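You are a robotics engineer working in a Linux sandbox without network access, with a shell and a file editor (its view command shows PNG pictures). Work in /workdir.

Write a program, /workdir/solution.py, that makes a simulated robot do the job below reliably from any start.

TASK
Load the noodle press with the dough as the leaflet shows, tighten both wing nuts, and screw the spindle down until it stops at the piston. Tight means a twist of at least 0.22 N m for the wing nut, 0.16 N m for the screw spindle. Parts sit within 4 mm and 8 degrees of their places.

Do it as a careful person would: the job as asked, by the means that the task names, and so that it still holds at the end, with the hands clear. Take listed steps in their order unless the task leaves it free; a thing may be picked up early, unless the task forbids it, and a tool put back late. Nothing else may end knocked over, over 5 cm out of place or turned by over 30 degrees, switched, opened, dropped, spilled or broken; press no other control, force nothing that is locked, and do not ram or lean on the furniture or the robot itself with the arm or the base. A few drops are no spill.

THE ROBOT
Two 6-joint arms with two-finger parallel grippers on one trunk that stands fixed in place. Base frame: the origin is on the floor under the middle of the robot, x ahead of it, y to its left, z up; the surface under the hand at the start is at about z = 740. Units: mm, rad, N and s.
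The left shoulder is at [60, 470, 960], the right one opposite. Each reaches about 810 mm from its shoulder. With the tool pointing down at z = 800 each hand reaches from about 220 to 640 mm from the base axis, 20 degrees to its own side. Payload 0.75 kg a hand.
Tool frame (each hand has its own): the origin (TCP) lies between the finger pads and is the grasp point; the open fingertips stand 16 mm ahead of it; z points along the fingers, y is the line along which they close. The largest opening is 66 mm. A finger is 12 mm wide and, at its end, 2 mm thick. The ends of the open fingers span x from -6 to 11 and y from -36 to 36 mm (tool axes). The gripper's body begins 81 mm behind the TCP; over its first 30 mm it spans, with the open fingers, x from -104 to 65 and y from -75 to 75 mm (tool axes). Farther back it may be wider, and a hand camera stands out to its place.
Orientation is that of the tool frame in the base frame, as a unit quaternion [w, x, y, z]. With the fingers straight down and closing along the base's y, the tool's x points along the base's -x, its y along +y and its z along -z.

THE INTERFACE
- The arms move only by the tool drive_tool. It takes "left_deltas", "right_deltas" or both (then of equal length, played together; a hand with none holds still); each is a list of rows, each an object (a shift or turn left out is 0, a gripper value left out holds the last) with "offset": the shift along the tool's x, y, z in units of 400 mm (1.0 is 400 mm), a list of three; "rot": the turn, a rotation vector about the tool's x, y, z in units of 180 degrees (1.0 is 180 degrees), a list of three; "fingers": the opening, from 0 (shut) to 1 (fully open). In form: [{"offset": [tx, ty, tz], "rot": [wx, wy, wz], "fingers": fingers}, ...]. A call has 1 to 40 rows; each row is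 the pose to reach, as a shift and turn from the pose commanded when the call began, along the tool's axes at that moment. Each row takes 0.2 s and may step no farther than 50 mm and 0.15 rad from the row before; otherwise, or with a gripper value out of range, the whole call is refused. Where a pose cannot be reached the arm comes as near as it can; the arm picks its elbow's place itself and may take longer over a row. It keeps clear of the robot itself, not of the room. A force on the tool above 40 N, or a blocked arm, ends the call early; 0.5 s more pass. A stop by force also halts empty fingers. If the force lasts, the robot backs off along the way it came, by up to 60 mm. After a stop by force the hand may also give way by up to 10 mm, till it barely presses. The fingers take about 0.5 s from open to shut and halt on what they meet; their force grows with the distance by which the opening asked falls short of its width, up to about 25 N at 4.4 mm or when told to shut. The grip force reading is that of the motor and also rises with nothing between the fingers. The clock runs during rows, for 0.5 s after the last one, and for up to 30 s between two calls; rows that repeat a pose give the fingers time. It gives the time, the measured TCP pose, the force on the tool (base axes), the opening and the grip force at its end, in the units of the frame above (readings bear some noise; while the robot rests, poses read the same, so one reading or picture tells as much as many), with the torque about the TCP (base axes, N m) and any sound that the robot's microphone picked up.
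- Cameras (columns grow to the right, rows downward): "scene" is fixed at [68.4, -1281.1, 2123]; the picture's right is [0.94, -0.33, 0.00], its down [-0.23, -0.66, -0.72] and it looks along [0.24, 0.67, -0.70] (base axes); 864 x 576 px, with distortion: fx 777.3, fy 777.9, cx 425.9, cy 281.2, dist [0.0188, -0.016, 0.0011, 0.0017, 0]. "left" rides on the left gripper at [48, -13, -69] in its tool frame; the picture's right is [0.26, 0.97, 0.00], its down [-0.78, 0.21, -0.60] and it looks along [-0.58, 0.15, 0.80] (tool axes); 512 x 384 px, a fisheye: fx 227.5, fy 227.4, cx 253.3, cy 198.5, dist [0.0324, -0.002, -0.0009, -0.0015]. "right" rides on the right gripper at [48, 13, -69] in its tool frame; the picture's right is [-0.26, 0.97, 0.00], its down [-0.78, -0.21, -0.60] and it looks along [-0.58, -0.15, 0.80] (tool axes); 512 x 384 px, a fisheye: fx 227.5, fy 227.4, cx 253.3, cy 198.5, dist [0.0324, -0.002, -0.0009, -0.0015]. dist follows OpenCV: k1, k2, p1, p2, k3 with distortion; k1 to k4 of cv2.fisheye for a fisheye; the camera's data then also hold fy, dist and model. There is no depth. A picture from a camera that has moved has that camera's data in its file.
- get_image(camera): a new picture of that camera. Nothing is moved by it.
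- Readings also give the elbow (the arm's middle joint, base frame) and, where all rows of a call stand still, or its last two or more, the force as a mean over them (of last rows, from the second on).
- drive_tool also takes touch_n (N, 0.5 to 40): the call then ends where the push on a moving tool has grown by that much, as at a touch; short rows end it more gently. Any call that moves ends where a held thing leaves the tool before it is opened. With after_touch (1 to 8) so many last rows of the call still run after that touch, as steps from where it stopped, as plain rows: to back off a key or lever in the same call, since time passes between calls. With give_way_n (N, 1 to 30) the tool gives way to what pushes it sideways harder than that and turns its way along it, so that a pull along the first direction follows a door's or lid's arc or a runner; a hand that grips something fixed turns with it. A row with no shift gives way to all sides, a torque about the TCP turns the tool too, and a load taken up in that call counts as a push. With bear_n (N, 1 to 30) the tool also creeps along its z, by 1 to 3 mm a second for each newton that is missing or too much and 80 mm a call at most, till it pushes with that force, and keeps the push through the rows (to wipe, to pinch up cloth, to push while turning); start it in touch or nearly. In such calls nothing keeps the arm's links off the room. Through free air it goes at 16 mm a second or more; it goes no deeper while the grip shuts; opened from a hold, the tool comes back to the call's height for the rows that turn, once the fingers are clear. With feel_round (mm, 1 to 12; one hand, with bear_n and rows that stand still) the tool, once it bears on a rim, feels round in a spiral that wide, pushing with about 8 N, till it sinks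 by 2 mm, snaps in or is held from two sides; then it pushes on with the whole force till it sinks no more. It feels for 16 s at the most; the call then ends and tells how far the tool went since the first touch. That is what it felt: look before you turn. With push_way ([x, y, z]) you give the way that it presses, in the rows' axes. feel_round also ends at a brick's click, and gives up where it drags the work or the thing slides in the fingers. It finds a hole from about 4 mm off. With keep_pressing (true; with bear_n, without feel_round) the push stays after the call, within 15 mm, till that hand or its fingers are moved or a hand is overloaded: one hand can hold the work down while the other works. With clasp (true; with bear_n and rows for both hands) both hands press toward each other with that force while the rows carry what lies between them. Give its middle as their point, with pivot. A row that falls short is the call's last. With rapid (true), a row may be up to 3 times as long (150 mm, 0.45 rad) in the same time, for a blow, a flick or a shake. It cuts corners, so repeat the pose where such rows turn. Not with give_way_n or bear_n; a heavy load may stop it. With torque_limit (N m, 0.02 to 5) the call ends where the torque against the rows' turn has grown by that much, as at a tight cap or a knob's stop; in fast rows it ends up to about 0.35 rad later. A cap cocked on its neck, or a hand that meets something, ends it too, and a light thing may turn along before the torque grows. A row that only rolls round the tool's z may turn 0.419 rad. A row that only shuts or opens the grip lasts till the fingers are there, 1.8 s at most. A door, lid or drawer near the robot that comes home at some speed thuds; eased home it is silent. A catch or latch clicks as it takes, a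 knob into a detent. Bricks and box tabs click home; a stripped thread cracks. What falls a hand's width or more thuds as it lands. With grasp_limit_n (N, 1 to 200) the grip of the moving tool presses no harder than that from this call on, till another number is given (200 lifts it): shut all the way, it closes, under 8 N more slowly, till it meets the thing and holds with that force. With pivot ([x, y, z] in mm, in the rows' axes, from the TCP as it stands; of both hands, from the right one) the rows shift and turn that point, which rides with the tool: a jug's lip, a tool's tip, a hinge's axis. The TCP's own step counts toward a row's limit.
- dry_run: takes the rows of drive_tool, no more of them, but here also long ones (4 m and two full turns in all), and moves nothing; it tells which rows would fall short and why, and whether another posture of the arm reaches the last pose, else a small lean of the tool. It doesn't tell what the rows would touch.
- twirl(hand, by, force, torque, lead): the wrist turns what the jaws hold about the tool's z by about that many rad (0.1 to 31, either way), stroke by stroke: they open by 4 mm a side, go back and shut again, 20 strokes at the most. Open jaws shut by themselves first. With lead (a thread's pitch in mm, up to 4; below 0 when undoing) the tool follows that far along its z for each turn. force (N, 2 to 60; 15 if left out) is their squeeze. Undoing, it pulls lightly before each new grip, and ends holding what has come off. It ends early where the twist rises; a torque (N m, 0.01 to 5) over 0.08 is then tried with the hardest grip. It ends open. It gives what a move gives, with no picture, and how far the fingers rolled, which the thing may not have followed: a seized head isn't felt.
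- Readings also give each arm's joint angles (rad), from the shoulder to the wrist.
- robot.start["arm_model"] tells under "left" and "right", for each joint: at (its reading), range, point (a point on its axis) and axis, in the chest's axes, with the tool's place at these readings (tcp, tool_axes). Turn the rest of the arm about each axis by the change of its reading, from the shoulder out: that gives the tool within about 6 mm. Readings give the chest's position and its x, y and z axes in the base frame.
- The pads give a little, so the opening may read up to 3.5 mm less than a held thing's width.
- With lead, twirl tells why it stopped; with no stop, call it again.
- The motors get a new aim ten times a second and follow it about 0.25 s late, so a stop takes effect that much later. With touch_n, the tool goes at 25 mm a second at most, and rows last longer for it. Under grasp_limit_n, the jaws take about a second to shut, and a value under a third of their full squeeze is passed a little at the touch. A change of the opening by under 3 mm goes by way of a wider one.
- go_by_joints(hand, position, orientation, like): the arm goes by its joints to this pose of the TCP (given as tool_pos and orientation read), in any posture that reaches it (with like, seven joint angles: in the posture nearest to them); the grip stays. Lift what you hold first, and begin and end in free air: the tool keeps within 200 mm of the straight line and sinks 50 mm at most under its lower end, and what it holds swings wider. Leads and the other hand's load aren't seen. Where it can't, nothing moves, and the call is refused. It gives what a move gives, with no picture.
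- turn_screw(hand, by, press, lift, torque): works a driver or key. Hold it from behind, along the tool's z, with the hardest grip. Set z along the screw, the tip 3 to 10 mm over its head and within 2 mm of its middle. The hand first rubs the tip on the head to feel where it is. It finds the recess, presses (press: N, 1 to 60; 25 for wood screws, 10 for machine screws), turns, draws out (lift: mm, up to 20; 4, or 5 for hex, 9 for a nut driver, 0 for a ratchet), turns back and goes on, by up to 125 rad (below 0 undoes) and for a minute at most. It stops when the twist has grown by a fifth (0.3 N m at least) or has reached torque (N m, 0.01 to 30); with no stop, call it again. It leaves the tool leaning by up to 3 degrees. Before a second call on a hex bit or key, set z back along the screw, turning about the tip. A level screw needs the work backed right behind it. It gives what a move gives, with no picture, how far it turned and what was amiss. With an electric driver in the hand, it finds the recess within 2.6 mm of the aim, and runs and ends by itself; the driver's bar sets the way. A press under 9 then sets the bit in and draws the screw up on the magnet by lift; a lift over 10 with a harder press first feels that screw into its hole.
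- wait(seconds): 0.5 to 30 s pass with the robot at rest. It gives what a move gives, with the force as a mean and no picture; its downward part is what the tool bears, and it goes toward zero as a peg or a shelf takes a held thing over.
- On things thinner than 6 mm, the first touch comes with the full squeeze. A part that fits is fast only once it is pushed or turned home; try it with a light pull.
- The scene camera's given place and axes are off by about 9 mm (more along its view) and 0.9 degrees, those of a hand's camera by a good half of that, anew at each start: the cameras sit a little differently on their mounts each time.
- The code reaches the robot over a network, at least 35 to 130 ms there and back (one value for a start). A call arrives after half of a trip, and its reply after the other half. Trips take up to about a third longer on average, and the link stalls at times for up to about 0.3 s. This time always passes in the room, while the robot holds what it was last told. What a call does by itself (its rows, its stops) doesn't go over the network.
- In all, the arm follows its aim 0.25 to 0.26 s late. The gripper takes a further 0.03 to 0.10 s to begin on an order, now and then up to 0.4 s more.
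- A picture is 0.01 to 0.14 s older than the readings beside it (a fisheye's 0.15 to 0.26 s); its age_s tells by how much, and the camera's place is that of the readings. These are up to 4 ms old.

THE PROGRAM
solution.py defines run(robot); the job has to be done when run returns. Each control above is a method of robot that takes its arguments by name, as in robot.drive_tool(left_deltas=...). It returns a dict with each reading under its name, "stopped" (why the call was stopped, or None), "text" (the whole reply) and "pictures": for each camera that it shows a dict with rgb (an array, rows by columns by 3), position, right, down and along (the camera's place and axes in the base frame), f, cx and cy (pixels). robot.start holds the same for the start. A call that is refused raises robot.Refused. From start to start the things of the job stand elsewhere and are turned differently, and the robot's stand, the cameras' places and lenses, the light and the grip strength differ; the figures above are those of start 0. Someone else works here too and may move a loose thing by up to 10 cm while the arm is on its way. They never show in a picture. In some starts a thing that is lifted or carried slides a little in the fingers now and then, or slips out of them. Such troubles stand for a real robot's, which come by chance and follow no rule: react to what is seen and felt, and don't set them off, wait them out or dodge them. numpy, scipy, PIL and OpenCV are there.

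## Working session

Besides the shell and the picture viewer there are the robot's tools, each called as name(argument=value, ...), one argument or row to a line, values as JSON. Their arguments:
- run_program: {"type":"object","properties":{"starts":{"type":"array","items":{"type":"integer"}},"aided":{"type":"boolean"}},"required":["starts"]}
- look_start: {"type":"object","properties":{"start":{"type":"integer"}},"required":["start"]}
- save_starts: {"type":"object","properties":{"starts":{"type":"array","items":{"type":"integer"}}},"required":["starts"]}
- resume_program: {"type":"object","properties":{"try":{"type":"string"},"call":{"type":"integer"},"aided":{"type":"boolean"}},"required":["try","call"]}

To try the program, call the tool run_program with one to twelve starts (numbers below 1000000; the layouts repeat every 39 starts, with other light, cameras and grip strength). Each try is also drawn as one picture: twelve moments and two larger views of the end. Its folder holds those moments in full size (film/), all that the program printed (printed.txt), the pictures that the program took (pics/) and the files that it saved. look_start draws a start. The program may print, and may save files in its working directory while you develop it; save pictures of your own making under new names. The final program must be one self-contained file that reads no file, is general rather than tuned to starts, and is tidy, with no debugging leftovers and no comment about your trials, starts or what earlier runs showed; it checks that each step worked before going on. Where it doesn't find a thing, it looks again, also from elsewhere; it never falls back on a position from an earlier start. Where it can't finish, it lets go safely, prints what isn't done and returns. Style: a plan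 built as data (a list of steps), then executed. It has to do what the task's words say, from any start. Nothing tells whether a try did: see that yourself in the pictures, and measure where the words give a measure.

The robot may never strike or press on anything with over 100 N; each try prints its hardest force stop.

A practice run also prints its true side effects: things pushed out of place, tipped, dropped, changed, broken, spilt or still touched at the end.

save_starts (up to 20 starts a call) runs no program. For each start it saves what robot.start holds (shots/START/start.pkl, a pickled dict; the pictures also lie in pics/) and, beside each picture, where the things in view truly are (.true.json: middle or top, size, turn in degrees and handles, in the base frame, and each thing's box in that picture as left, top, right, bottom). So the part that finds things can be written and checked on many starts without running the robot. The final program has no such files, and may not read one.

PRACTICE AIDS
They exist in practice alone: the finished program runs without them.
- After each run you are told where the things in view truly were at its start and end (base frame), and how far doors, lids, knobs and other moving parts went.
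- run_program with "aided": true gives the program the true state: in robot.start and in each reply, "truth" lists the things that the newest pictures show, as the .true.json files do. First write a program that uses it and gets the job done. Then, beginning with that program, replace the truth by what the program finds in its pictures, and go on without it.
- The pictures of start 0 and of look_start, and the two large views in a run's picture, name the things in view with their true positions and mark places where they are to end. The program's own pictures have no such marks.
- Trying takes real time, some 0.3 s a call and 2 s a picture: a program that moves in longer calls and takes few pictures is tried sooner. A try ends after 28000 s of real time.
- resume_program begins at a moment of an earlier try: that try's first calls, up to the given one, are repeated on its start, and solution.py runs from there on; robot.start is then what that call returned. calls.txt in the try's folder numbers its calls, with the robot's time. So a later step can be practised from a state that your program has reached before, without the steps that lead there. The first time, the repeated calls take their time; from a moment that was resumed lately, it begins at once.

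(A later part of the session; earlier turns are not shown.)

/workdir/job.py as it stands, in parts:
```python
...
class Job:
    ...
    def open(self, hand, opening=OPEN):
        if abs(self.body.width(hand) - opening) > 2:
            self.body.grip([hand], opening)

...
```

run_program(
  starts=[200,201,202,203,204,205,206,207,208,209,210,211],
)

```text
start 200: the program ran to its end; ended at 1100 s after 548 calls; force stops 0; side effects: none; picture: runs/046_start200/film.png
truly, at the start (base frame, mm): noodle disc middle [493.0, 342.0, 782.0], turned 113.0 degrees; press barrel middle [341.0, 63.0, 775.0], turned -8.0 degrees; rice dough roll middle [545.0, 449.0, 762.0], turned 86.0 degrees; piston middle [311.0, -89.0, 762.0], turned -38.0 degrees; bridge bar middle [595.0, -193.0, 750.0], turned 163.0 degrees; wing nut middle [435.0, -256.0, 752.0], turned 56.0 degrees; wing nut middle [351.0, -340.0, 752.0], turned -25.0 degrees; screw spindle middle [516.0, 287.0, 786.0], turned 23.0 degrees; press stand middle [494.0, 20.0, 844.0], turned -90.0 degrees; steel saucer middle [370.0, 340.0, 745.0], turned 90.0 degrees; parts block middle [504.0, 315.0, 760.0], turned -67.0 degrees
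truly, at the end (base frame, mm): press barrel middle [472.0, 22.0, 862.0], turned -3.0 degrees; piston middle [472.0, 22.0, 894.0], turned 24.0 degrees; bridge bar middle [472.0, 20.0, 931.0], turned -89.0 degrees; wing nut middle [473.0, -37.0, 947.0], turned 41.0 degrees; wing nut middle [471.0, 79.0, 947.0], turned -116.0 degrees; screw spindle middle [472.0, 20.0, 963.0], turned 88.0 degrees; steel saucer middle [370.0, 340.0, 745.0], turned 90.0 degrees; parts block middle [504.0, 315.0, 760.0], turned -68.0 degrees
The press is loaded, and the wing nuts and the spindle are tight.

start 201: the program ran to its end; ended at 968 s after 491 calls; force stops 0; side effects: none; picture: runs/046_start201/film.png
truly, at the start (base frame, mm): noodle disc middle [576.0, 330.0, 782.0], turned 102.0 degrees; press barrel middle [316.0, 149.0, 775.0], turned 85.0 degrees; rice dough roll middle [414.0, 474.0, 762.0], turned 160.0 degrees; piston middle [411.0, -186.0, 762.0], turned -58.0 degrees; bridge bar middle [303.0, -178.0, 750.0], turned 91.0 degrees; wing nut middle [465.0, -265.0, 752.0], turned -166.0 degrees; wing nut middle [328.0, -446.0, 752.0], turned 155.0 degrees; screw spindle middle [589.0, 271.0, 786.0], turned 12.0 degrees; press stand middle [494.0, 20.0, 844.0], turned -90.0 degrees; steel saucer middle [370.0, 340.0, 745.0], turned 90.0 degrees; parts block middle [583.0, 301.0, 760.0], turned -78.0 degrees
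truly, at the end (base frame, mm): press barrel middle [473.0, 17.0, 862.0], turned 95.0 degrees; piston middle [473.0, 17.0, 894.0], turned -60.0 degrees; bridge bar middle [473.0, 17.0, 931.0], turned 93.0 degrees; wing nut middle [475.0, -41.0, 947.0], turned -139.0 degrees; wing nut middle [469.0, 75.0, 947.0], turned 32.0 degrees; screw spindle middle [473.0, 17.0, 963.0], turned -59.0 degrees; steel saucer middle [370.0, 340.0, 745.0], turned 90.0 degrees; parts block middle [582.0, 300.0, 760.0], turned -78.0 degrees; leaflet middle [661.0, -362.0, 873.0], turned -85.0 degrees
The press is loaded, and the wing nuts and the spindle are tight.

start 202: the program ran to its end; ended at 1015 s after 529 calls; force stops 0; side effects: none; picture: runs/046_start202/film.png
truly, at the start (base frame, mm): noodle disc middle [669.0, 189.0, 782.0], turned 80.0 degrees; press barrel middle [319.0, 46.0, 775.0], turned -153.0 degrees; rice dough roll middle [341.0, 171.0, 762.0], turned -100.0 degrees; piston middle [299.0, -62.0, 762.0], turned -105.0 degrees; bridge bar middle [566.0, -223.0, 750.0], turned 87.0 degrees; wing nut middle [492.0, -168.0, 752.0], turned 7.0 degrees; wing nut middle [435.0, -252.0, 752.0], turned 123.0 degrees; screw spindle middle [659.0, 130.0, 786.0], turned -10.0 degrees; press stand middle [494.0, 20.0, 844.0], turned -90.0 degrees; steel saucer middle [370.0, 340.0, 745.0], turned 90.0 degrees; parts block middle [664.0, 160.0, 760.0], turned -100.0 degrees
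truly, at the end (base frame, mm): press barrel middle [470.0, 20.0, 862.0], turned -142.0 degrees; piston middle [470.0, 21.0, 894.0], turned -53.0 degrees; bridge bar middle [468.0, 21.0, 931.0], turned 93.0 degrees; wing nut middle [467.0, 78.0, 947.0], turned -165.0 degrees; wing nut middle [471.0, -38.0, 947.0], turned -138.0 degrees; screw spindle middle [468.0, 21.0, 963.0], turned -38.0 degrees; steel saucer middle [370.0, 340.0, 745.0], turned 90.0 degrees
The press is loaded, and the wing nuts and the spindle are tight.

start 203: the program ran to its end; ended at 1071 s after 559 calls; force stops 0; side effects: none; picture: runs/046_start203/film.png
truly, at the start (base frame, mm): noodle disc middle [523.0, 286.0, 782.0], turned 63.0 degrees; press barrel middle [438.0, 491.0, 775.0], turned 98.0 degrees; rice dough roll middle [304.0, 146.0, 762.0], turned -131.0 degrees; piston middle [277.0, 12.0, 762.0], turned -149.0 degrees; bridge bar middle [370.0, -188.0, 750.0], turned -177.0 degrees; wing nut middle [475.0, -69.0, 752.0], turned 38.0 degrees; wing nut middle [527.0, -277.0, 752.0], turned 167.0 degrees; screw spindle middle [496.0, 233.0, 786.0], turned -27.0 degrees; press stand middle [444.0, 70.0, 844.0], turned -90.0 degrees; parts block middle [510.0, 260.0, 760.0], turned -117.0 degrees; steel saucer middle [320.0, 390.0, 745.0], turned 90.0 degrees; leaflet middle [699.0, -178.0, 873.0], turned -86.0 degrees
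truly, at the end (base frame, mm): press barrel middle [418.0, 70.0, 862.0], turned 173.0 degrees; piston middle [418.0, 71.0, 894.0], turned -178.0 degrees; bridge bar middle [418.0, 69.0, 931.0], turned -89.0 degrees; wing nut middle [419.0, 12.0, 947.0], turned 71.0 degrees; wing nut middle [418.0, 128.0, 947.0], turned 68.0 degrees; screw spindle middle [418.0, 69.0, 963.0], turned 90.0 degrees; steel saucer middle [320.0, 390.0, 745.0], turned 90.0 degrees; parts block middle [509.0, 260.0, 760.0], turned -118.0 degrees; press stand middle [443.0, 70.0, 844.0], turned -89.0 degrees
The press is loaded, and the wing nuts and the spindle are tight.

start 204: the program ran to its end; ended at 931 s after 484 calls; force stops 0; side effects: none; picture: runs/046_start204/film.png
truly, at the start (base frame, mm): noodle disc middle [621.0, 295.0, 782.0], turned 73.0 degrees; press barrel middle [676.0, 128.0, 775.0], turned 99.0 degrees; rice dough roll middle [300.0, 405.0, 762.0], turned -106.0 degrees; piston middle [335.0, -66.0, 762.0], turned 175.0 degrees; bridge bar middle [350.0, -358.0, 750.0], turned -18.0 degrees; wing nut middle [416.0, -193.0, 752.0], turned -3.0 degrees; wing nut middle [520.0, -266.0, 752.0], turned 129.0 degrees; screw spindle middle [603.0, 238.0, 786.0], turned -17.0 degrees; press stand middle [494.0, 20.0, 844.0], turned -90.0 degrees
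truly, at the end (base frame, mm): press barrel middle [469.0, 20.0, 862.0], turned 117.0 degrees; piston middle [468.0, 20.0, 894.0], turned -163.0 degrees; bridge bar middle [468.0, 19.0, 931.0], turned 92.0 degrees; wing nut middle [466.0, 77.0, 947.0], turned -139.0 degrees; wing nut middle [471.0, -39.0, 947.0], turned -137.0 degrees; screw spindle middle [468.0, 19.0, 963.0], turned -62.0 degrees; steel saucer middle [370.0, 340.0, 745.0], turned 90.0 degrees; leaflet middle [660.0, -308.0, 873.0], turned -91.0 degrees; parts block middle [611.0, 269.0, 760.0], turned -109.0 degrees
The press is loaded, and the wing nuts and the spindle are tight.

start 205: the program ran to its end; ended at 964 s after 484 calls; force stops 0; side effects: none; picture: runs/046_start205/film.png
truly, at the start (base frame, mm): noodle disc middle [698.0, 292.0, 782.0], turned 114.0 degrees; press barrel middle [337.0, 254.0, 775.0], turned 60.0 degrees; rice dough roll middle [434.0, 240.0, 762.0], turned 8.0 degrees; piston middle [375.0, -99.0, 762.0], turned -122.0 degrees; bridge bar middle [495.0, -201.0, 750.0], turned -2.0 degrees; wing nut middle [383.0, -204.0, 752.0], turned 158.0 degrees; wing nut middle [564.0, -269.0, 752.0], turned -142.0 degrees; screw spindle middle [722.0, 237.0, 786.0], turned 24.0 degrees; press stand middle [544.0, 70.0, 844.0], turned -90.0 degrees; steel saucer middle [420.0, 390.0, 745.0], turned 90.0 degrees
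truly, at the end (base frame, mm): press barrel middle [519.0, 68.0, 862.0], turned 46.0 degrees; piston middle [519.0, 69.0, 894.0], turned -83.0 degrees; bridge bar middle [517.0, 68.0, 931.0], turned 93.0 degrees; wing nut middle [515.0, 125.0, 947.0], turned 40.0 degrees; wing nut middle [521.0, 9.0, 947.0], turned -140.0 degrees; screw spindle middle [517.0, 68.0, 963.0], turned -39.0 degrees; steel saucer middle [420.0, 390.0, 745.0], turned 90.0 degrees; press stand middle [542.0, 69.0, 844.0], turned -87.0 degrees
The press is loaded, and the wing nuts and the spindle are tight.

start 206: the program ran to its end; ended at 997 s after 530 calls; force stops 0; side effects: none; picture: runs/046_start206/film.png
truly, at the start (base frame, mm): noodle disc middle [531.0, 307.0, 782.0], turned 77.0 degrees; press barrel middle [325.0, 92.0, 775.0], turned -156.0 degrees; rice dough roll middle [645.0, 89.0, 762.0], turned 5.0 degrees; piston middle [382.0, -236.0, 762.0], turned 52.0 degrees; bridge bar middle [502.0, -243.0, 750.0], turned -33.0 degrees; wing nut middle [309.0, -189.0, 752.0], turned 142.0 degrees; wing nut middle [513.0, -333.0, 752.0], turned 100.0 degrees; screw spindle middle [518.0, 249.0, 786.0], turned -13.0 degrees; press stand middle [494.0, 20.0, 844.0], turned -90.0 degrees; steel saucer middle [370.0, 340.0, 745.0], turned 90.0 degrees; parts block middle [524.0, 278.0, 760.0], turned -103.0 degrees
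truly, at the end (base frame, mm): press barrel middle [471.0, 18.0, 862.0], turned -149.0 degrees; piston middle [471.0, 17.0, 894.0], turned 94.0 degrees; bridge bar middle [471.0, 19.0, 931.0], turned -88.0 degrees; wing nut middle [469.0, 76.0, 947.0], turned -43.0 degrees; wing nut middle [473.0, -40.0, 947.0], turned 43.0 degrees; screw spindle middle [471.0, 19.0, 963.0], turned -56.0 degrees; steel saucer middle [370.0, 340.0, 745.0], turned 90.0 degrees; parts block middle [525.0, 278.0, 760.0], turned -103.0 degrees
The press is loaded, and the wing nuts and the spindle are tight.

start 207: the program ran to its end; ended at 1003 s after 525 calls; force stops 0; side effects: none; picture: runs/046_start207/film.png
truly, at the start (base frame, mm): noodle disc middle [578.0, 323.0, 782.0], turned 53.0 degrees; press barrel middle [412.0, 279.0, 775.0], turned -74.0 degrees; rice dough roll middle [363.0, 129.0, 762.0], turned -165.0 degrees; piston middle [351.0, 7.0, 762.0], turned -110.0 degrees; bridge bar middle [621.0, -164.0, 750.0], turned 112.0 degrees; wing nut middle [509.0, -169.0, 752.0], turned -65.0 degrees; wing nut middle [360.0, -224.0, 752.0], turned -166.0 degrees; screw spindle middle [542.0, 275.0, 786.0], turned -37.0 degrees; press stand middle [544.0, 70.0, 844.0], turned -90.0 degrees; steel saucer middle [420.0, 390.0, 745.0], turned 90.0 degrees; parts block middle [560.0, 299.0, 760.0], turned -127.0 degrees
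truly, at the end (base frame, mm): press barrel middle [516.0, 65.0, 862.0], turned -98.0 degrees; piston middle [516.0, 66.0, 894.0], turned -164.0 degrees; bridge bar middle [516.0, 65.0, 931.0], turned -89.0 degrees; wing nut middle [517.0, 7.0, 947.0], turned -146.0 degrees; wing nut middle [515.0, 123.0, 947.0], turned -167.0 degrees; screw spindle middle [516.0, 65.0, 963.0], turned -79.0 degrees; steel saucer middle [420.0, 390.0, 745.0], turned 90.0 degrees; parts block middle [559.0, 298.0, 760.0], turned -127.0 degrees; press stand middle [540.0, 65.0, 844.0], turned -89.0 degrees
The press is loaded, and the wing nuts and the spindle are tight.

start 208: the program ran to its end; ended at 1194 s after 619 calls; force stops 2, the hardest at 40 N; side effects: none; picture: runs/046_start208/film.png
truly, at the start (base frame, mm): noodle disc middle [630.0, 325.0, 782.0], turned 61.0 degrees; press barrel middle [344.0, 69.0, 775.0], turned -165.0 degrees; rice dough roll middle [404.0, 258.0, 762.0], turned -145.0 degrees; piston middle [392.0, -40.0, 762.0], turned 145.0 degrees; bridge bar middle [539.0, -227.0, 750.0], turned -43.0 degrees; wing nut middle [405.0, -138.0, 752.0], turned -121.0 degrees; wing nut middle [323.0, -237.0, 752.0], turned -159.0 degrees; screw spindle middle [601.0, 273.0, 786.0], turned -29.0 degrees; press stand middle [544.0, 70.0, 844.0], turned -90.0 degrees; steel saucer middle [420.0, 390.0, 745.0], turned 90.0 degrees; parts block middle [616.0, 299.0, 760.0], turned -119.0 degrees
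truly, at the end (base frame, mm): press barrel middle [517.0, 66.0, 862.0], turned -158.0 degrees; piston middle [517.0, 66.0, 894.0], turned 166.0 degrees; bridge bar middle [517.0, 66.0, 931.0], turned 93.0 degrees; wing nut middle [520.0, 8.0, 947.0], turned 44.0 degrees; wing nut middle [514.0, 123.0, 947.0], turned -41.0 degrees; screw spindle middle [517.0, 66.0, 963.0], turned 142.0 degrees; steel saucer middle [420.0, 390.0, 745.0], turned 90.0 degrees; parts block middle [615.0, 300.0, 760.0], turned -120.0 degrees; press stand middle [541.0, 67.0, 844.0], turned -87.0 degrees
The press is loaded, and the wing nuts and the spindle are tight.

start 209: the program ran to its end; ended at 904 s after 494 calls; force stops 0; side effects: none; picture: runs/046_start209/film.png
truly, at the start (base frame, mm): noodle disc middle [542.0, 307.0, 782.0], turned 65.0 degrees; press barrel middle [631.0, 148.0, 775.0], turned -167.0 degrees; rice dough roll middle [298.0, 231.0, 762.0], turned -134.0 degrees; piston middle [349.0, -181.0, 762.0], turned 144.0 degrees; bridge bar middle [296.0, -57.0, 750.0], turned -78.0 degrees; wing nut middle [350.0, -288.0, 752.0], turned 157.0 degrees; wing nut middle [402.0, -384.0, 752.0], turned 160.0 degrees; screw spindle middle [517.0, 253.0, 786.0], turned -25.0 degrees; steel saucer middle [370.0, 340.0, 745.0], turned 90.0 degrees; press stand middle [494.0, 20.0, 844.0], turned -90.0 degrees; parts block middle [530.0, 280.0, 760.0], turned -115.0 degrees
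truly, at the end (base frame, mm): press barrel middle [470.0, 19.0, 862.0], turned -176.0 degrees; piston middle [470.0, 18.0, 894.0], turned -149.0 degrees; bridge bar middle [470.0, 19.0, 931.0], turned -89.0 degrees; wing nut middle [469.0, 78.0, 947.0], turned 101.0 degrees; wing nut middle [471.0, -38.0, 947.0], turned -137.0 degrees; screw spindle middle [470.0, 19.0, 963.0], turned -52.0 degrees; steel saucer middle [370.0, 340.0, 745.0], turned 90.0 degrees; parts block middle [529.0, 280.0, 760.0], turned -115.0 degrees; leaflet middle [698.0, -376.0, 873.0], turned -105.0 degrees
The press is loaded, and the wing nuts and the spindle are tight.

start 210: the program ran to its end; ended at 945 s after 503 calls; force stops 0; side effects: none; picture: runs/046_start210/film.png
truly, at the start (base frame, mm): noodle disc middle [651.0, 116.0, 782.0], turned 99.0 degrees; press barrel middle [313.0, 89.0, 775.0], turned -159.0 degrees; rice dough roll middle [454.0, 427.0, 762.0], turned -39.0 degrees; piston middle [316.0, -275.0, 762.0], turned 4.0 degrees; bridge bar middle [531.0, -308.0, 750.0], turned -3.0 degrees; wing nut middle [443.0, -357.0, 752.0], turned 12.0 degrees; wing nut middle [301.0, -474.0, 752.0], turned -105.0 degrees; screw spindle middle [660.0, 56.0, 786.0], turned 9.0 degrees; press stand middle [494.0, -30.0, 844.0], turned -90.0 degrees; steel saucer middle [370.0, 290.0, 745.0], turned 90.0 degrees; parts block middle [655.0, 86.0, 760.0], turned -81.0 degrees
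truly, at the end (base frame, mm): press barrel middle [472.0, -32.0, 862.0], turned -175.0 degrees; piston middle [472.0, -32.0, 894.0], turned 147.0 degrees; bridge bar middle [470.0, -32.0, 931.0], turned 92.0 degrees; wing nut middle [469.0, 26.0, 947.0], turned 126.0 degrees; wing nut middle [473.0, -90.0, 947.0], turned -137.0 degrees; screw spindle middle [470.0, -32.0, 963.0], turned -54.0 degrees; steel saucer middle [370.0, 290.0, 745.0], turned 90.0 degrees; press stand middle [495.0, -31.0, 844.0], turned -88.0 degrees
The press is loaded, and the wing nuts and the spindle are tight.

start 211: the program ran to its end; ended at 1054 s after 516 calls; force stops 0; side effects: none; picture: runs/046_start211/film.png
truly, at the start (base frame, mm): noodle disc middle [550.0, 204.0, 782.0], turned 117.0 degrees; press barrel middle [343.0, -52.0, 775.0], turned 82.0 degrees; rice dough roll middle [333.0, 103.0, 762.0], turned 120.0 degrees; piston middle [327.0, -211.0, 762.0], turned 66.0 degrees; bridge bar middle [522.0, -355.0, 750.0], turned 117.0 degrees; wing nut middle [298.0, -321.0, 752.0], turned -8.0 degrees; wing nut middle [430.0, -317.0, 752.0], turned 55.0 degrees; screw spindle middle [576.0, 150.0, 786.0], turned 27.0 degrees; press stand middle [494.0, -80.0, 844.0], turned -90.0 degrees; steel saucer middle [370.0, 240.0, 745.0], turned 90.0 degrees; parts block middle [563.0, 177.0, 760.0], turned -63.0 degrees
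truly, at the end (base frame, mm): press barrel middle [469.0, -81.0, 862.0], turned -66.0 degrees; piston middle [469.0, -81.0, 894.0], turned 69.0 degrees; bridge bar middle [468.0, -80.0, 931.0], turned 90.0 degrees; wing nut middle [468.0, -22.0, 947.0], turned -109.0 degrees; wing nut middle [469.0, -138.0, 947.0], turned 37.0 degrees; screw spindle middle [468.0, -80.0, 963.0], turned -31.0 degrees; steel saucer middle [370.0, 240.0, 745.0], turned 90.0 degrees; press stand middle [493.0, -80.0, 844.0], turned -89.0 degrees; parts block middle [564.0, 175.0, 760.0], turned -63.0 degrees
The press is loaded, and the wing nuts and the spindle are tight.
```

```bash
cd /workdir && ls runs/046_start208 runs/046_start208/film | head -50; ls runs/046_start208/pics | wc -l; grep -v "drive_tool$\|get_image$" runs/046_start208/calls.txt | head -30; cat runs/046_start208/printed.txt; df -h . | tail -1
```

```text
runs/046_start208:
calls.txt
film
film.png
pics
printed.txt
solution.py

runs/046_start208/film:
00_0s.png
01_42s.png
02_105s.png
03_160s.png
04_212s.png
05_299s.png
06_373s.png
07_515s.png
08_638s.png
09_880s.png
10_1028s.png
11_1194s.png
242
5 7.1 s go_by_joints
7 10.3 s go_by_joints
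199 355.4 s go_by_joints
365 691.3 s go_by_joints
471 889.3 s go_by_joints
602 1155.5 s go_by_joints
The press is loaded, and the wing nuts and the spindle are tight.
/dev/vda        252G   16G   67G  19% /
```

View /workdir/runs/046_start208/film.png

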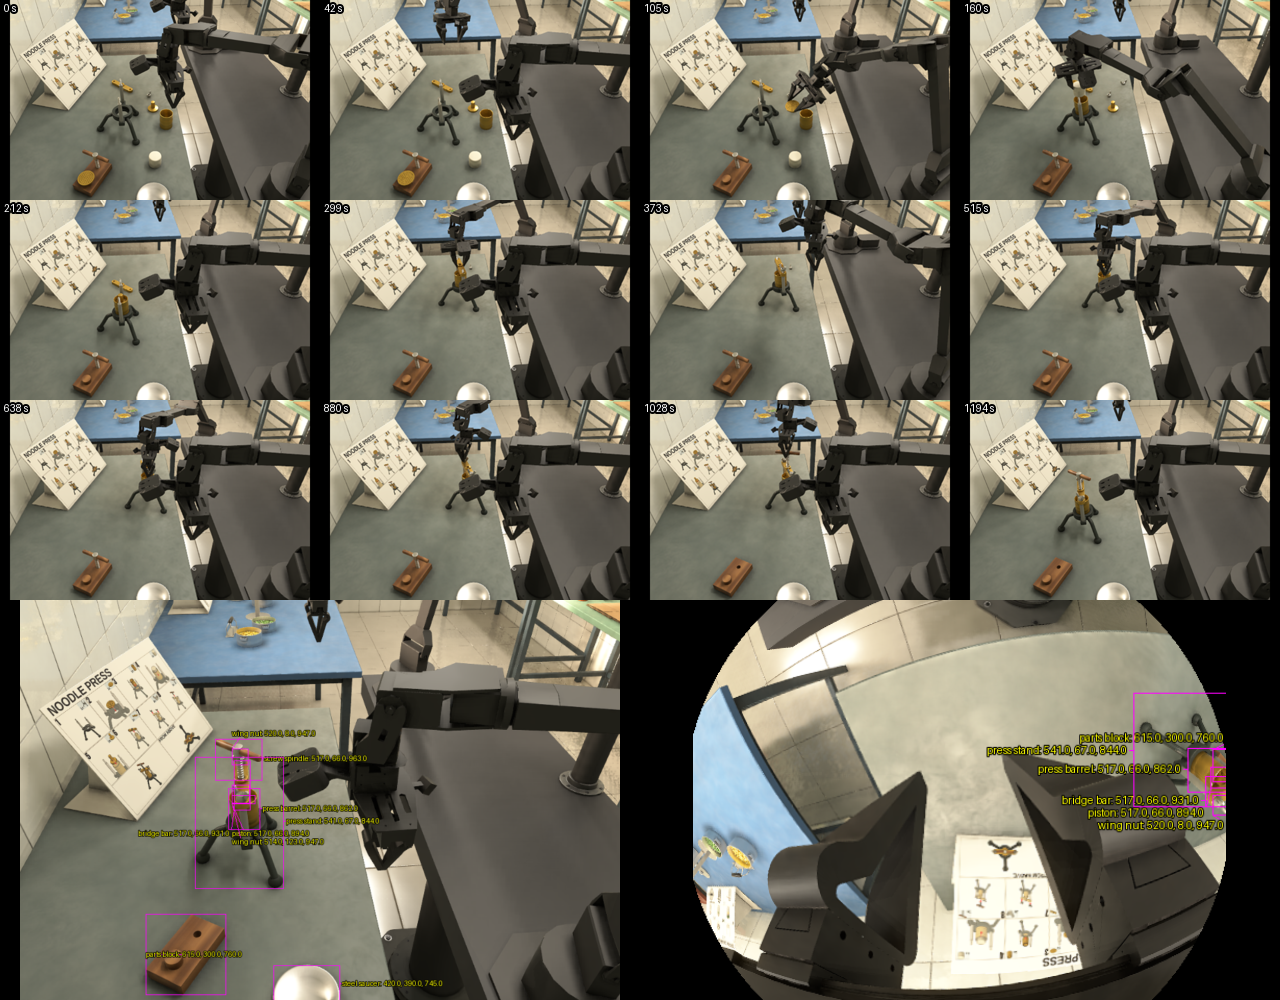

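```bash
cd /workdir && sed -n '176,204p;352,368p;460,474p;592,604p' runs/046_start208/calls.txt | awk '{printf "%s:%s:%s  ", $1,$2,substr($4,1,5)}'; echo; ls runs/046_start208/pics | head -8; cat tmp/fn.sh; for s in 200 201 202 203 204 205 206 207 209 210 211; do echo $s $(grep go_by runs/046_start$s/calls.txt | awk '{print $1}'); done
```

```text
176:326.1:drive  177:328.0:drive  178:329.0:drive  179:331.0:drive  180:331.1:get_i  181:333.4:drive  182:334.4:drive  183:336.3:drive  184:337.3:drive  185:339.3:drive  186:340.3:drive  187:342.2:drive  188:342.3:get_i  189:344.6:drive  190:345.6:drive  191:347.6:drive  192:347.6:get_i  193:348.8:drive  194:349.9:drive  195:351.5:drive  196:351.6:get_i  197:353.1:drive  198:354.4:drive  199:355.4:go_by  200:358.8:drive  201:360.6:drive  202:361.9:drive  203:362.0:get_i  204:364.6:drive  352:675.9:drive  353:677.8:drive  354:680.6:drive  355:682.5:drive  356:683.5:drive  357:684.2:drive  358:685.0:drive  359:685.8:drive  360:686.5:drive  361:687.3:drive  362:688.5:drive  363:690.0:drive  364:690.1:get_i  365:691.3:go_by  366:695.5:drive  367:696.7:drive  368:696.8:get_i  460:873.0:drive  461:875.2:drive  462:877.1:drive  463:879.9:drive  464:882.6:drive  465:883.6:drive  466:884.4:drive  467:885.2:drive  468:886.4:drive  469:887.9:drive  470:888.0:get_i  471:889.3:go_by  472:892.1:drive  473:897.9:drive  474:899.0:drive  592:1145.2:drive  593:1146.5:drive  594:1147.5:drive  595:1148.5:drive  596:1149.2:drive  597:1150.0:drive  598:1151.2:drive  599:1152.7:drive  600:1152.8:get_i  601:1154.7:drive  602:1155.5:go_by  603:1160.7:drive  604:1161.7:drive  
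000_left.json
000_left.png
000_right.json
000_right.png
000_scene.json
000_scene.png
002_left.json
002_left.png
p () 
{ 
    echo "== $1";
    awk -v a=$2 -v b=$3 '{n=substr($1,2)+0} n>=a&&n<=b' runs/$1/trace.txt | cut -c1-${4:-150}
}
200 5 7 43 294 409 528
201 5 7 244 353 470
202 5 7 45 287 397 510
203 5 7 256 270 426 540
204 5 7 252 347 464
205 5 7 248 353 467
206 5 7 282 390 509
207 5 7 274 387 508
209 5 7 260 362 475
210 5 7 256 364 482
211 5 7 262 367 497
```

```bash
cd /workdir && ls runs/046_start208/pics/*.png | xargs -n1 basename | tr '\n' ' ' | cut -c1-2500; echo; cat runs/046_start208/pics/002_left.json | head -c 600
```

```text
000_left.png 000_right.png 000_scene.png 002_left.png 003_right.png 012_left.png 014_left.png 017_left.png 019_left.png 022_left.png 024_left.png 028_right.png 030_right.png 033_right.png 035_right.png 038_right.png 040_right.png 044_left.png 047_left.png 050_left.png 054_left.png 056_left.png 061_left.png 066_left.png 068_left.png 072_left.png 074_left.png 077_left.png 079_left.png 083_left.png 086_left.png 088_left.png 091_left.png 094_left.png 096_left.png 098_left.png 103_left.png 106_left.png 110_left.png 112_left.png 115_left.png 118_left.png 120_left.png 122_left.png 126_left.png 131_right.png 133_right.png 136_right.png 139_right.png 143_right.png 149_left.png 152_right.png 165_left.png 166_right.png 170_right.png 172_right.png 176_right.png 178_right.png 180_right.png 182_right.png 187_right.png 189_right.png 191_right.png 194_right.png 197_right.png 199_right.png 207_right.png 216_right.png 220_right.png 224_right.png 232_left.png 234_left.png 236_left.png 238_left.png 241_left.png 243_left.png 247_right.png 249_right.png 251_right.png 254_right.png 256_right.png 258_right.png 259_right.png 263_right.png 275_right.png 302_right.png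 330_right.png 357_right.png 390_right.png 405_right.png 409_right.png 411_right.png 414_right.png 416_right.png 418_right.png 421_right.png 425_right.png 428_right.png 437_right.png 455_right.png 475_right.png 496_right.png 516_right.png 521_left.png 523_left.png 526_left.png 529_left.png 531_left.png 536_left.png 540_left.png 544_right.png 553_right.png 575_right.png 597_right.png 619_right.png 640_right.png 651_right.png 657_left.png 660_right.png 667_left.png 668_right.png 

{"position": [305.5, 212.8, 1087.3], "right": [-0.2549, 0.9668, 0.015], "down": [0.7834, 0.1974, 0.5894], "along": [0.5669, 0.1621, -0.8077], "f": 227.5, "cx": 253.3, "cy": 198.5, "fy": 227.4, "dist": [0.0324, -0.002, -0.0009, -0.0015], "model": "fisheye", "age_s": 0.208}
```

```bash
cd /workdir && cat > tmp/sheet.py <<'EOF'
import sys,glob,os,cv2,numpy as np
run,a,b=sys.argv[1],int(sys.argv[2]),int(sys.argv[3]); cols=int(sys.argv[4]) if len(sys.argv)>4 else 4
calls=[l.split() for l in open(f'/workdir/runs/{run}/calls.txt')]
looks=[(int(c[0]),c[1]) for c in calls if c[-1]=='get_image']
pics=[p for p in sorted(glob.glob(f'/workdir/runs/{run}/pics/*.png')) if not os.path.basename(p).startswith('000')]
T=[]
for (n,t),p in zip(looks,pics):
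    if a<=n<=b:
        im=cv2.resize(cv2.imread(p),(400,300),interpolation=cv2.INTER_AREA); cv2.putText(im,f'#{n} {t}s {os.path.basename(p)[4]}',(4,18),0,0.6,(0,255,255),2); T.append(im)
while len(T)%cols: T.append(T[0]*0)
cv2.imwrite('/workdir/tmp/m.png',np.vstack([np.hstack(T[i:i+cols]) for i in range(0,len(T),cols)])); print(len(T),len(looks),len(pics))
EOF
python3 tmp/sheet.py 046_start208 160 250
```

```text
28 118 118
```

View /workdir/tmp/m.png

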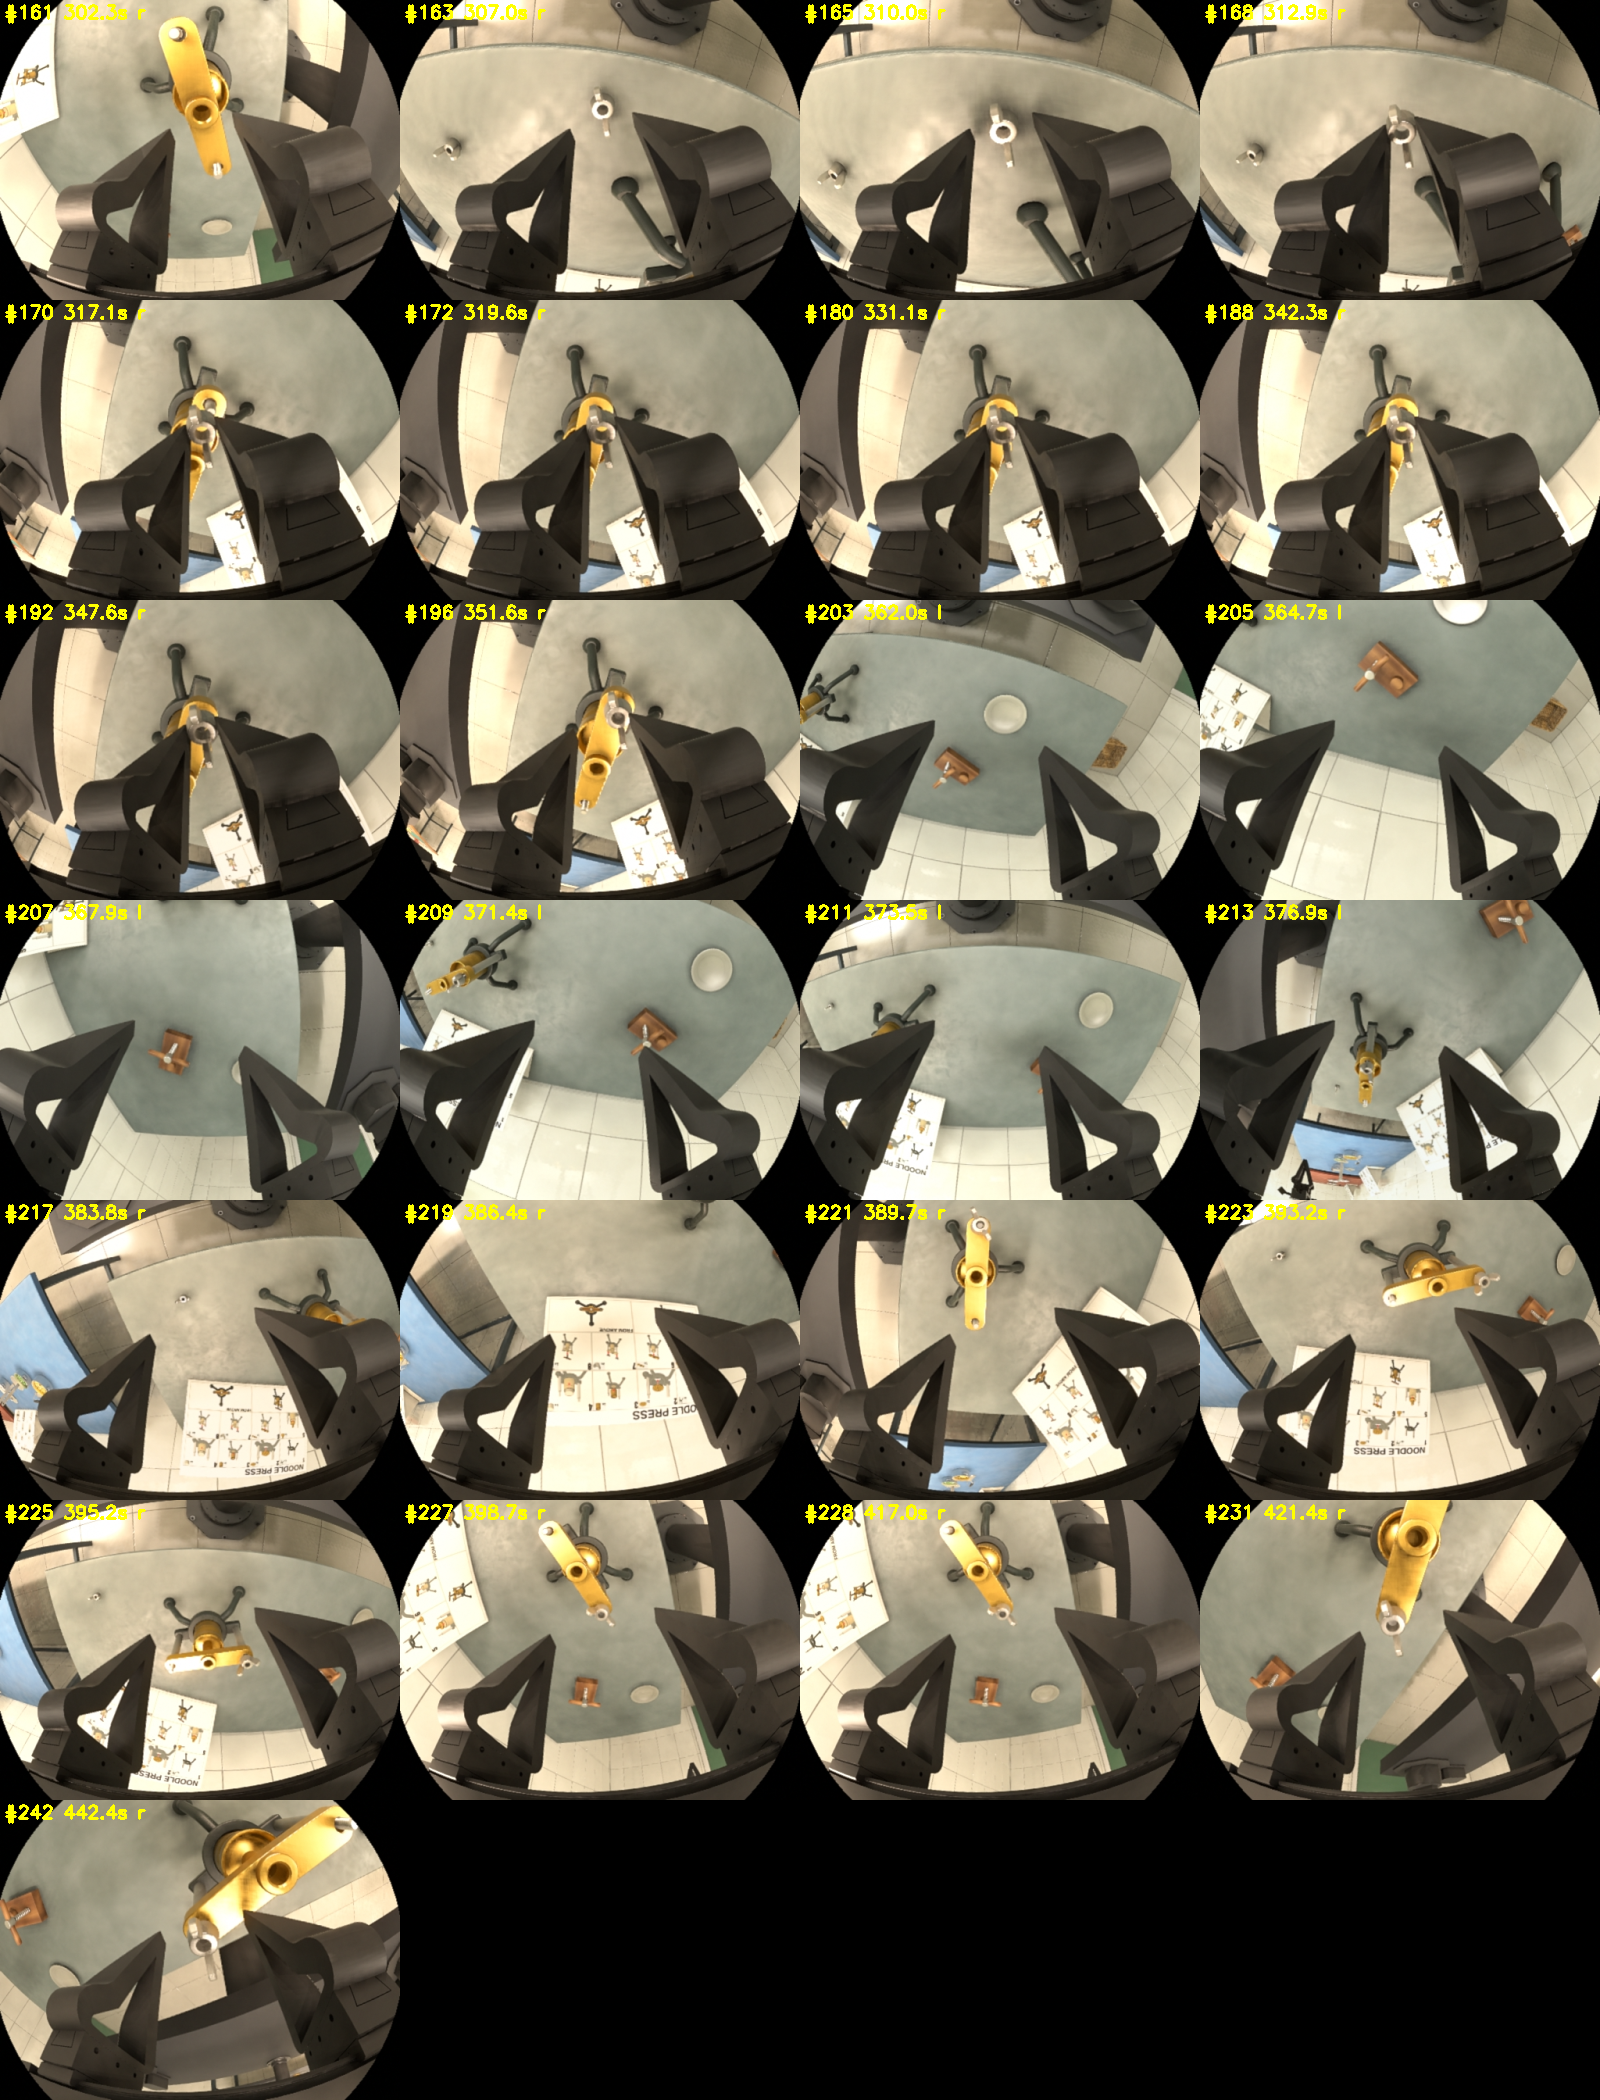

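```bash
cd /workdir && cp solution.py final_a.py && cat > solution.py <<'EOF'
def run(robot):
    r = robot.start
    print({k: r[k] for k in r if k.startswith('right_') or k in ('stopped', 'time')})
    print(r['text'][:300])
EOF
```

```text
(no output)
```

resume_program(
  try="046_start208",
  call=195,
)

```text
start 208: the program ran to its end; ended at 352 s after 0 calls; force stops 0; side effects: none; picture: runs/047_start208/film.png
truly, at the start (base frame, mm): noodle disc middle [630.0, 325.0, 782.0], turned 61.0 degrees; press barrel middle [344.0, 69.0, 775.0], turned -165.0 degrees; rice dough roll middle [404.0, 258.0, 762.0], turned -145.0 degrees; piston middle [392.0, -40.0, 762.0], turned 145.0 degrees; bridge bar middle [539.0, -227.0, 750.0], turned -43.0 degrees; wing nut middle [405.0, -138.0, 752.0], turned -121.0 degrees; wing nut middle [323.0, -237.0, 752.0], turned -159.0 degrees; screw spindle middle [601.0, 273.0, 786.0], turned -29.0 degrees; press stand middle [544.0, 70.0, 844.0], turned -90.0 degrees; steel saucer middle [420.0, 390.0, 745.0], turned 90.0 degrees; parts block middle [616.0, 299.0, 760.0], turned -119.0 degrees
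truly, at the end (base frame, mm): noodle disc middle [442.0, -108.0, 825.0], turned 146.0 degrees; press barrel middle [441.0, -107.0, 862.0], turned -150.0 degrees; rice dough roll middle [441.0, -105.0, 849.0], turned -144.0 degrees; piston middle [441.0, -108.0, 894.0], turned 175.0 degrees; bridge bar middle [441.0, -107.0, 931.0], turned 101.0 degrees; wing nut middle [382.0, -396.0, 752.0], turned 90.0 degrees; wing nut middle [431.0, -51.0, 954.0], turned 132.0 degrees; screw spindle middle [601.0, 273.0, 786.0], turned -29.0 degrees; press stand middle [466.0, -103.0, 844.0], turned -79.0 degrees; steel saucer middle [420.0, 390.0, 745.0], turned 90.0 degrees; parts block middle [616.0, 299.0, 760.0], turned -119.0 degrees
{'stopped': None, 'time': 351.5, 'right_tool_pos': [431.9, -43.1, 1001.7], 'right_orientation': [-0.024, 0.425, 0.904, 0.038], 'right_force': [-5.3, -6.4, -2.1], 'right_wrist_torque': [0.03, -0.05, 0.06], 'right_grip_width': 34.1, 'right_finger_force': 0.1, 'right_joint angles': [0.831, 0.895, 0.0, 0.337, 0.072, 1.85, 1.73], 'right_elbow': [241.2, -269.4, 1100.5]}
time: 351.5
left_tool_pos: [329.1, 380.8, 1051.4]
left_orientation: [-0.001, 0.032, 0.999, -0.017]
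left_force: [0.2, -0.9, -0.2]
left_wrist_torque: [-0.03, 0.0, 0.02]
left_grip_width: 37.7
left_finger_force: 0.0
left_joint angles: [0.297, -0.253, 0.0, 1.873, 0.033, 1.515, 0.232]
left_elbow: [42.2, 4
```

resume_program(
  try="046_start208",
  call=198,
)

```text
start 208: the program ran to its end; ended at 354 s after 0 calls; force stops 1, the hardest at 40 N; side effects: none; picture: runs/048_start208/film.png
truly, at the start (base frame, mm): noodle disc middle [630.0, 325.0, 782.0], turned 61.0 degrees; press barrel middle [344.0, 69.0, 775.0], turned -165.0 degrees; rice dough roll middle [404.0, 258.0, 762.0], turned -145.0 degrees; piston middle [392.0, -40.0, 762.0], turned 145.0 degrees; bridge bar middle [539.0, -227.0, 750.0], turned -43.0 degrees; wing nut middle [405.0, -138.0, 752.0], turned -121.0 degrees; wing nut middle [323.0, -237.0, 752.0], turned -159.0 degrees; screw spindle middle [601.0, 273.0, 786.0], turned -29.0 degrees; press stand middle [544.0, 70.0, 844.0], turned -90.0 degrees; steel saucer middle [420.0, 390.0, 745.0], turned 90.0 degrees; parts block middle [616.0, 299.0, 760.0], turned -119.0 degrees
truly, at the end (base frame, mm): press barrel middle [441.0, -107.0, 862.0], turned -150.0 degrees; piston middle [441.0, -108.0, 894.0], turned 175.0 degrees; bridge bar middle [441.0, -107.0, 931.0], turned 101.0 degrees; wing nut middle [382.0, -396.0, 752.0], turned 90.0 degrees; wing nut middle [431.0, -51.0, 954.0], turned 132.0 degrees; screw spindle middle [601.0, 273.0, 786.0], turned -29.0 degrees; press stand middle [466.0, -103.0, 844.0], turned -79.0 degrees; steel saucer middle [420.0, 390.0, 745.0], turned 90.0 degrees; parts block middle [616.0, 299.0, 760.0], turned -119.0 degrees
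{'stopped': None, 'time': 354.4, 'right_tool_pos': [416.6, -60.1, 1013.4], 'right_orientation': [-0.036, 0.426, 0.904, -0.004], 'right_force': [-6.8, -7.8, -8.0], 'right_wrist_torque': [-0.02, 0.07, 0.02], 'right_grip_width': 34.1, 'right_finger_force': 0.1, 'right_joint angles': [0.831, 0.874, 0.0, 0.335, 0.073, 1.96, 1.737], 'right_elbow': [239.2, -271.4, 1106.5]}
time: 354.4
left_tool_pos: [329.1, 380.8, 1051.4]
left_orientation: [-0.001, 0.032, 0.999, -0.017]
left_force: [0.2, -0.9, -0.2]
left_wrist_torque: [-0.03, 0.0, 0.02]
left_grip_width: 37.7
left_finger_force: 0.0
left_joint angles: [0.297, -0.255, 0.0, 1.873, 0.033, 1.515, 0.232]
left_elbow: [42.2, 4
```

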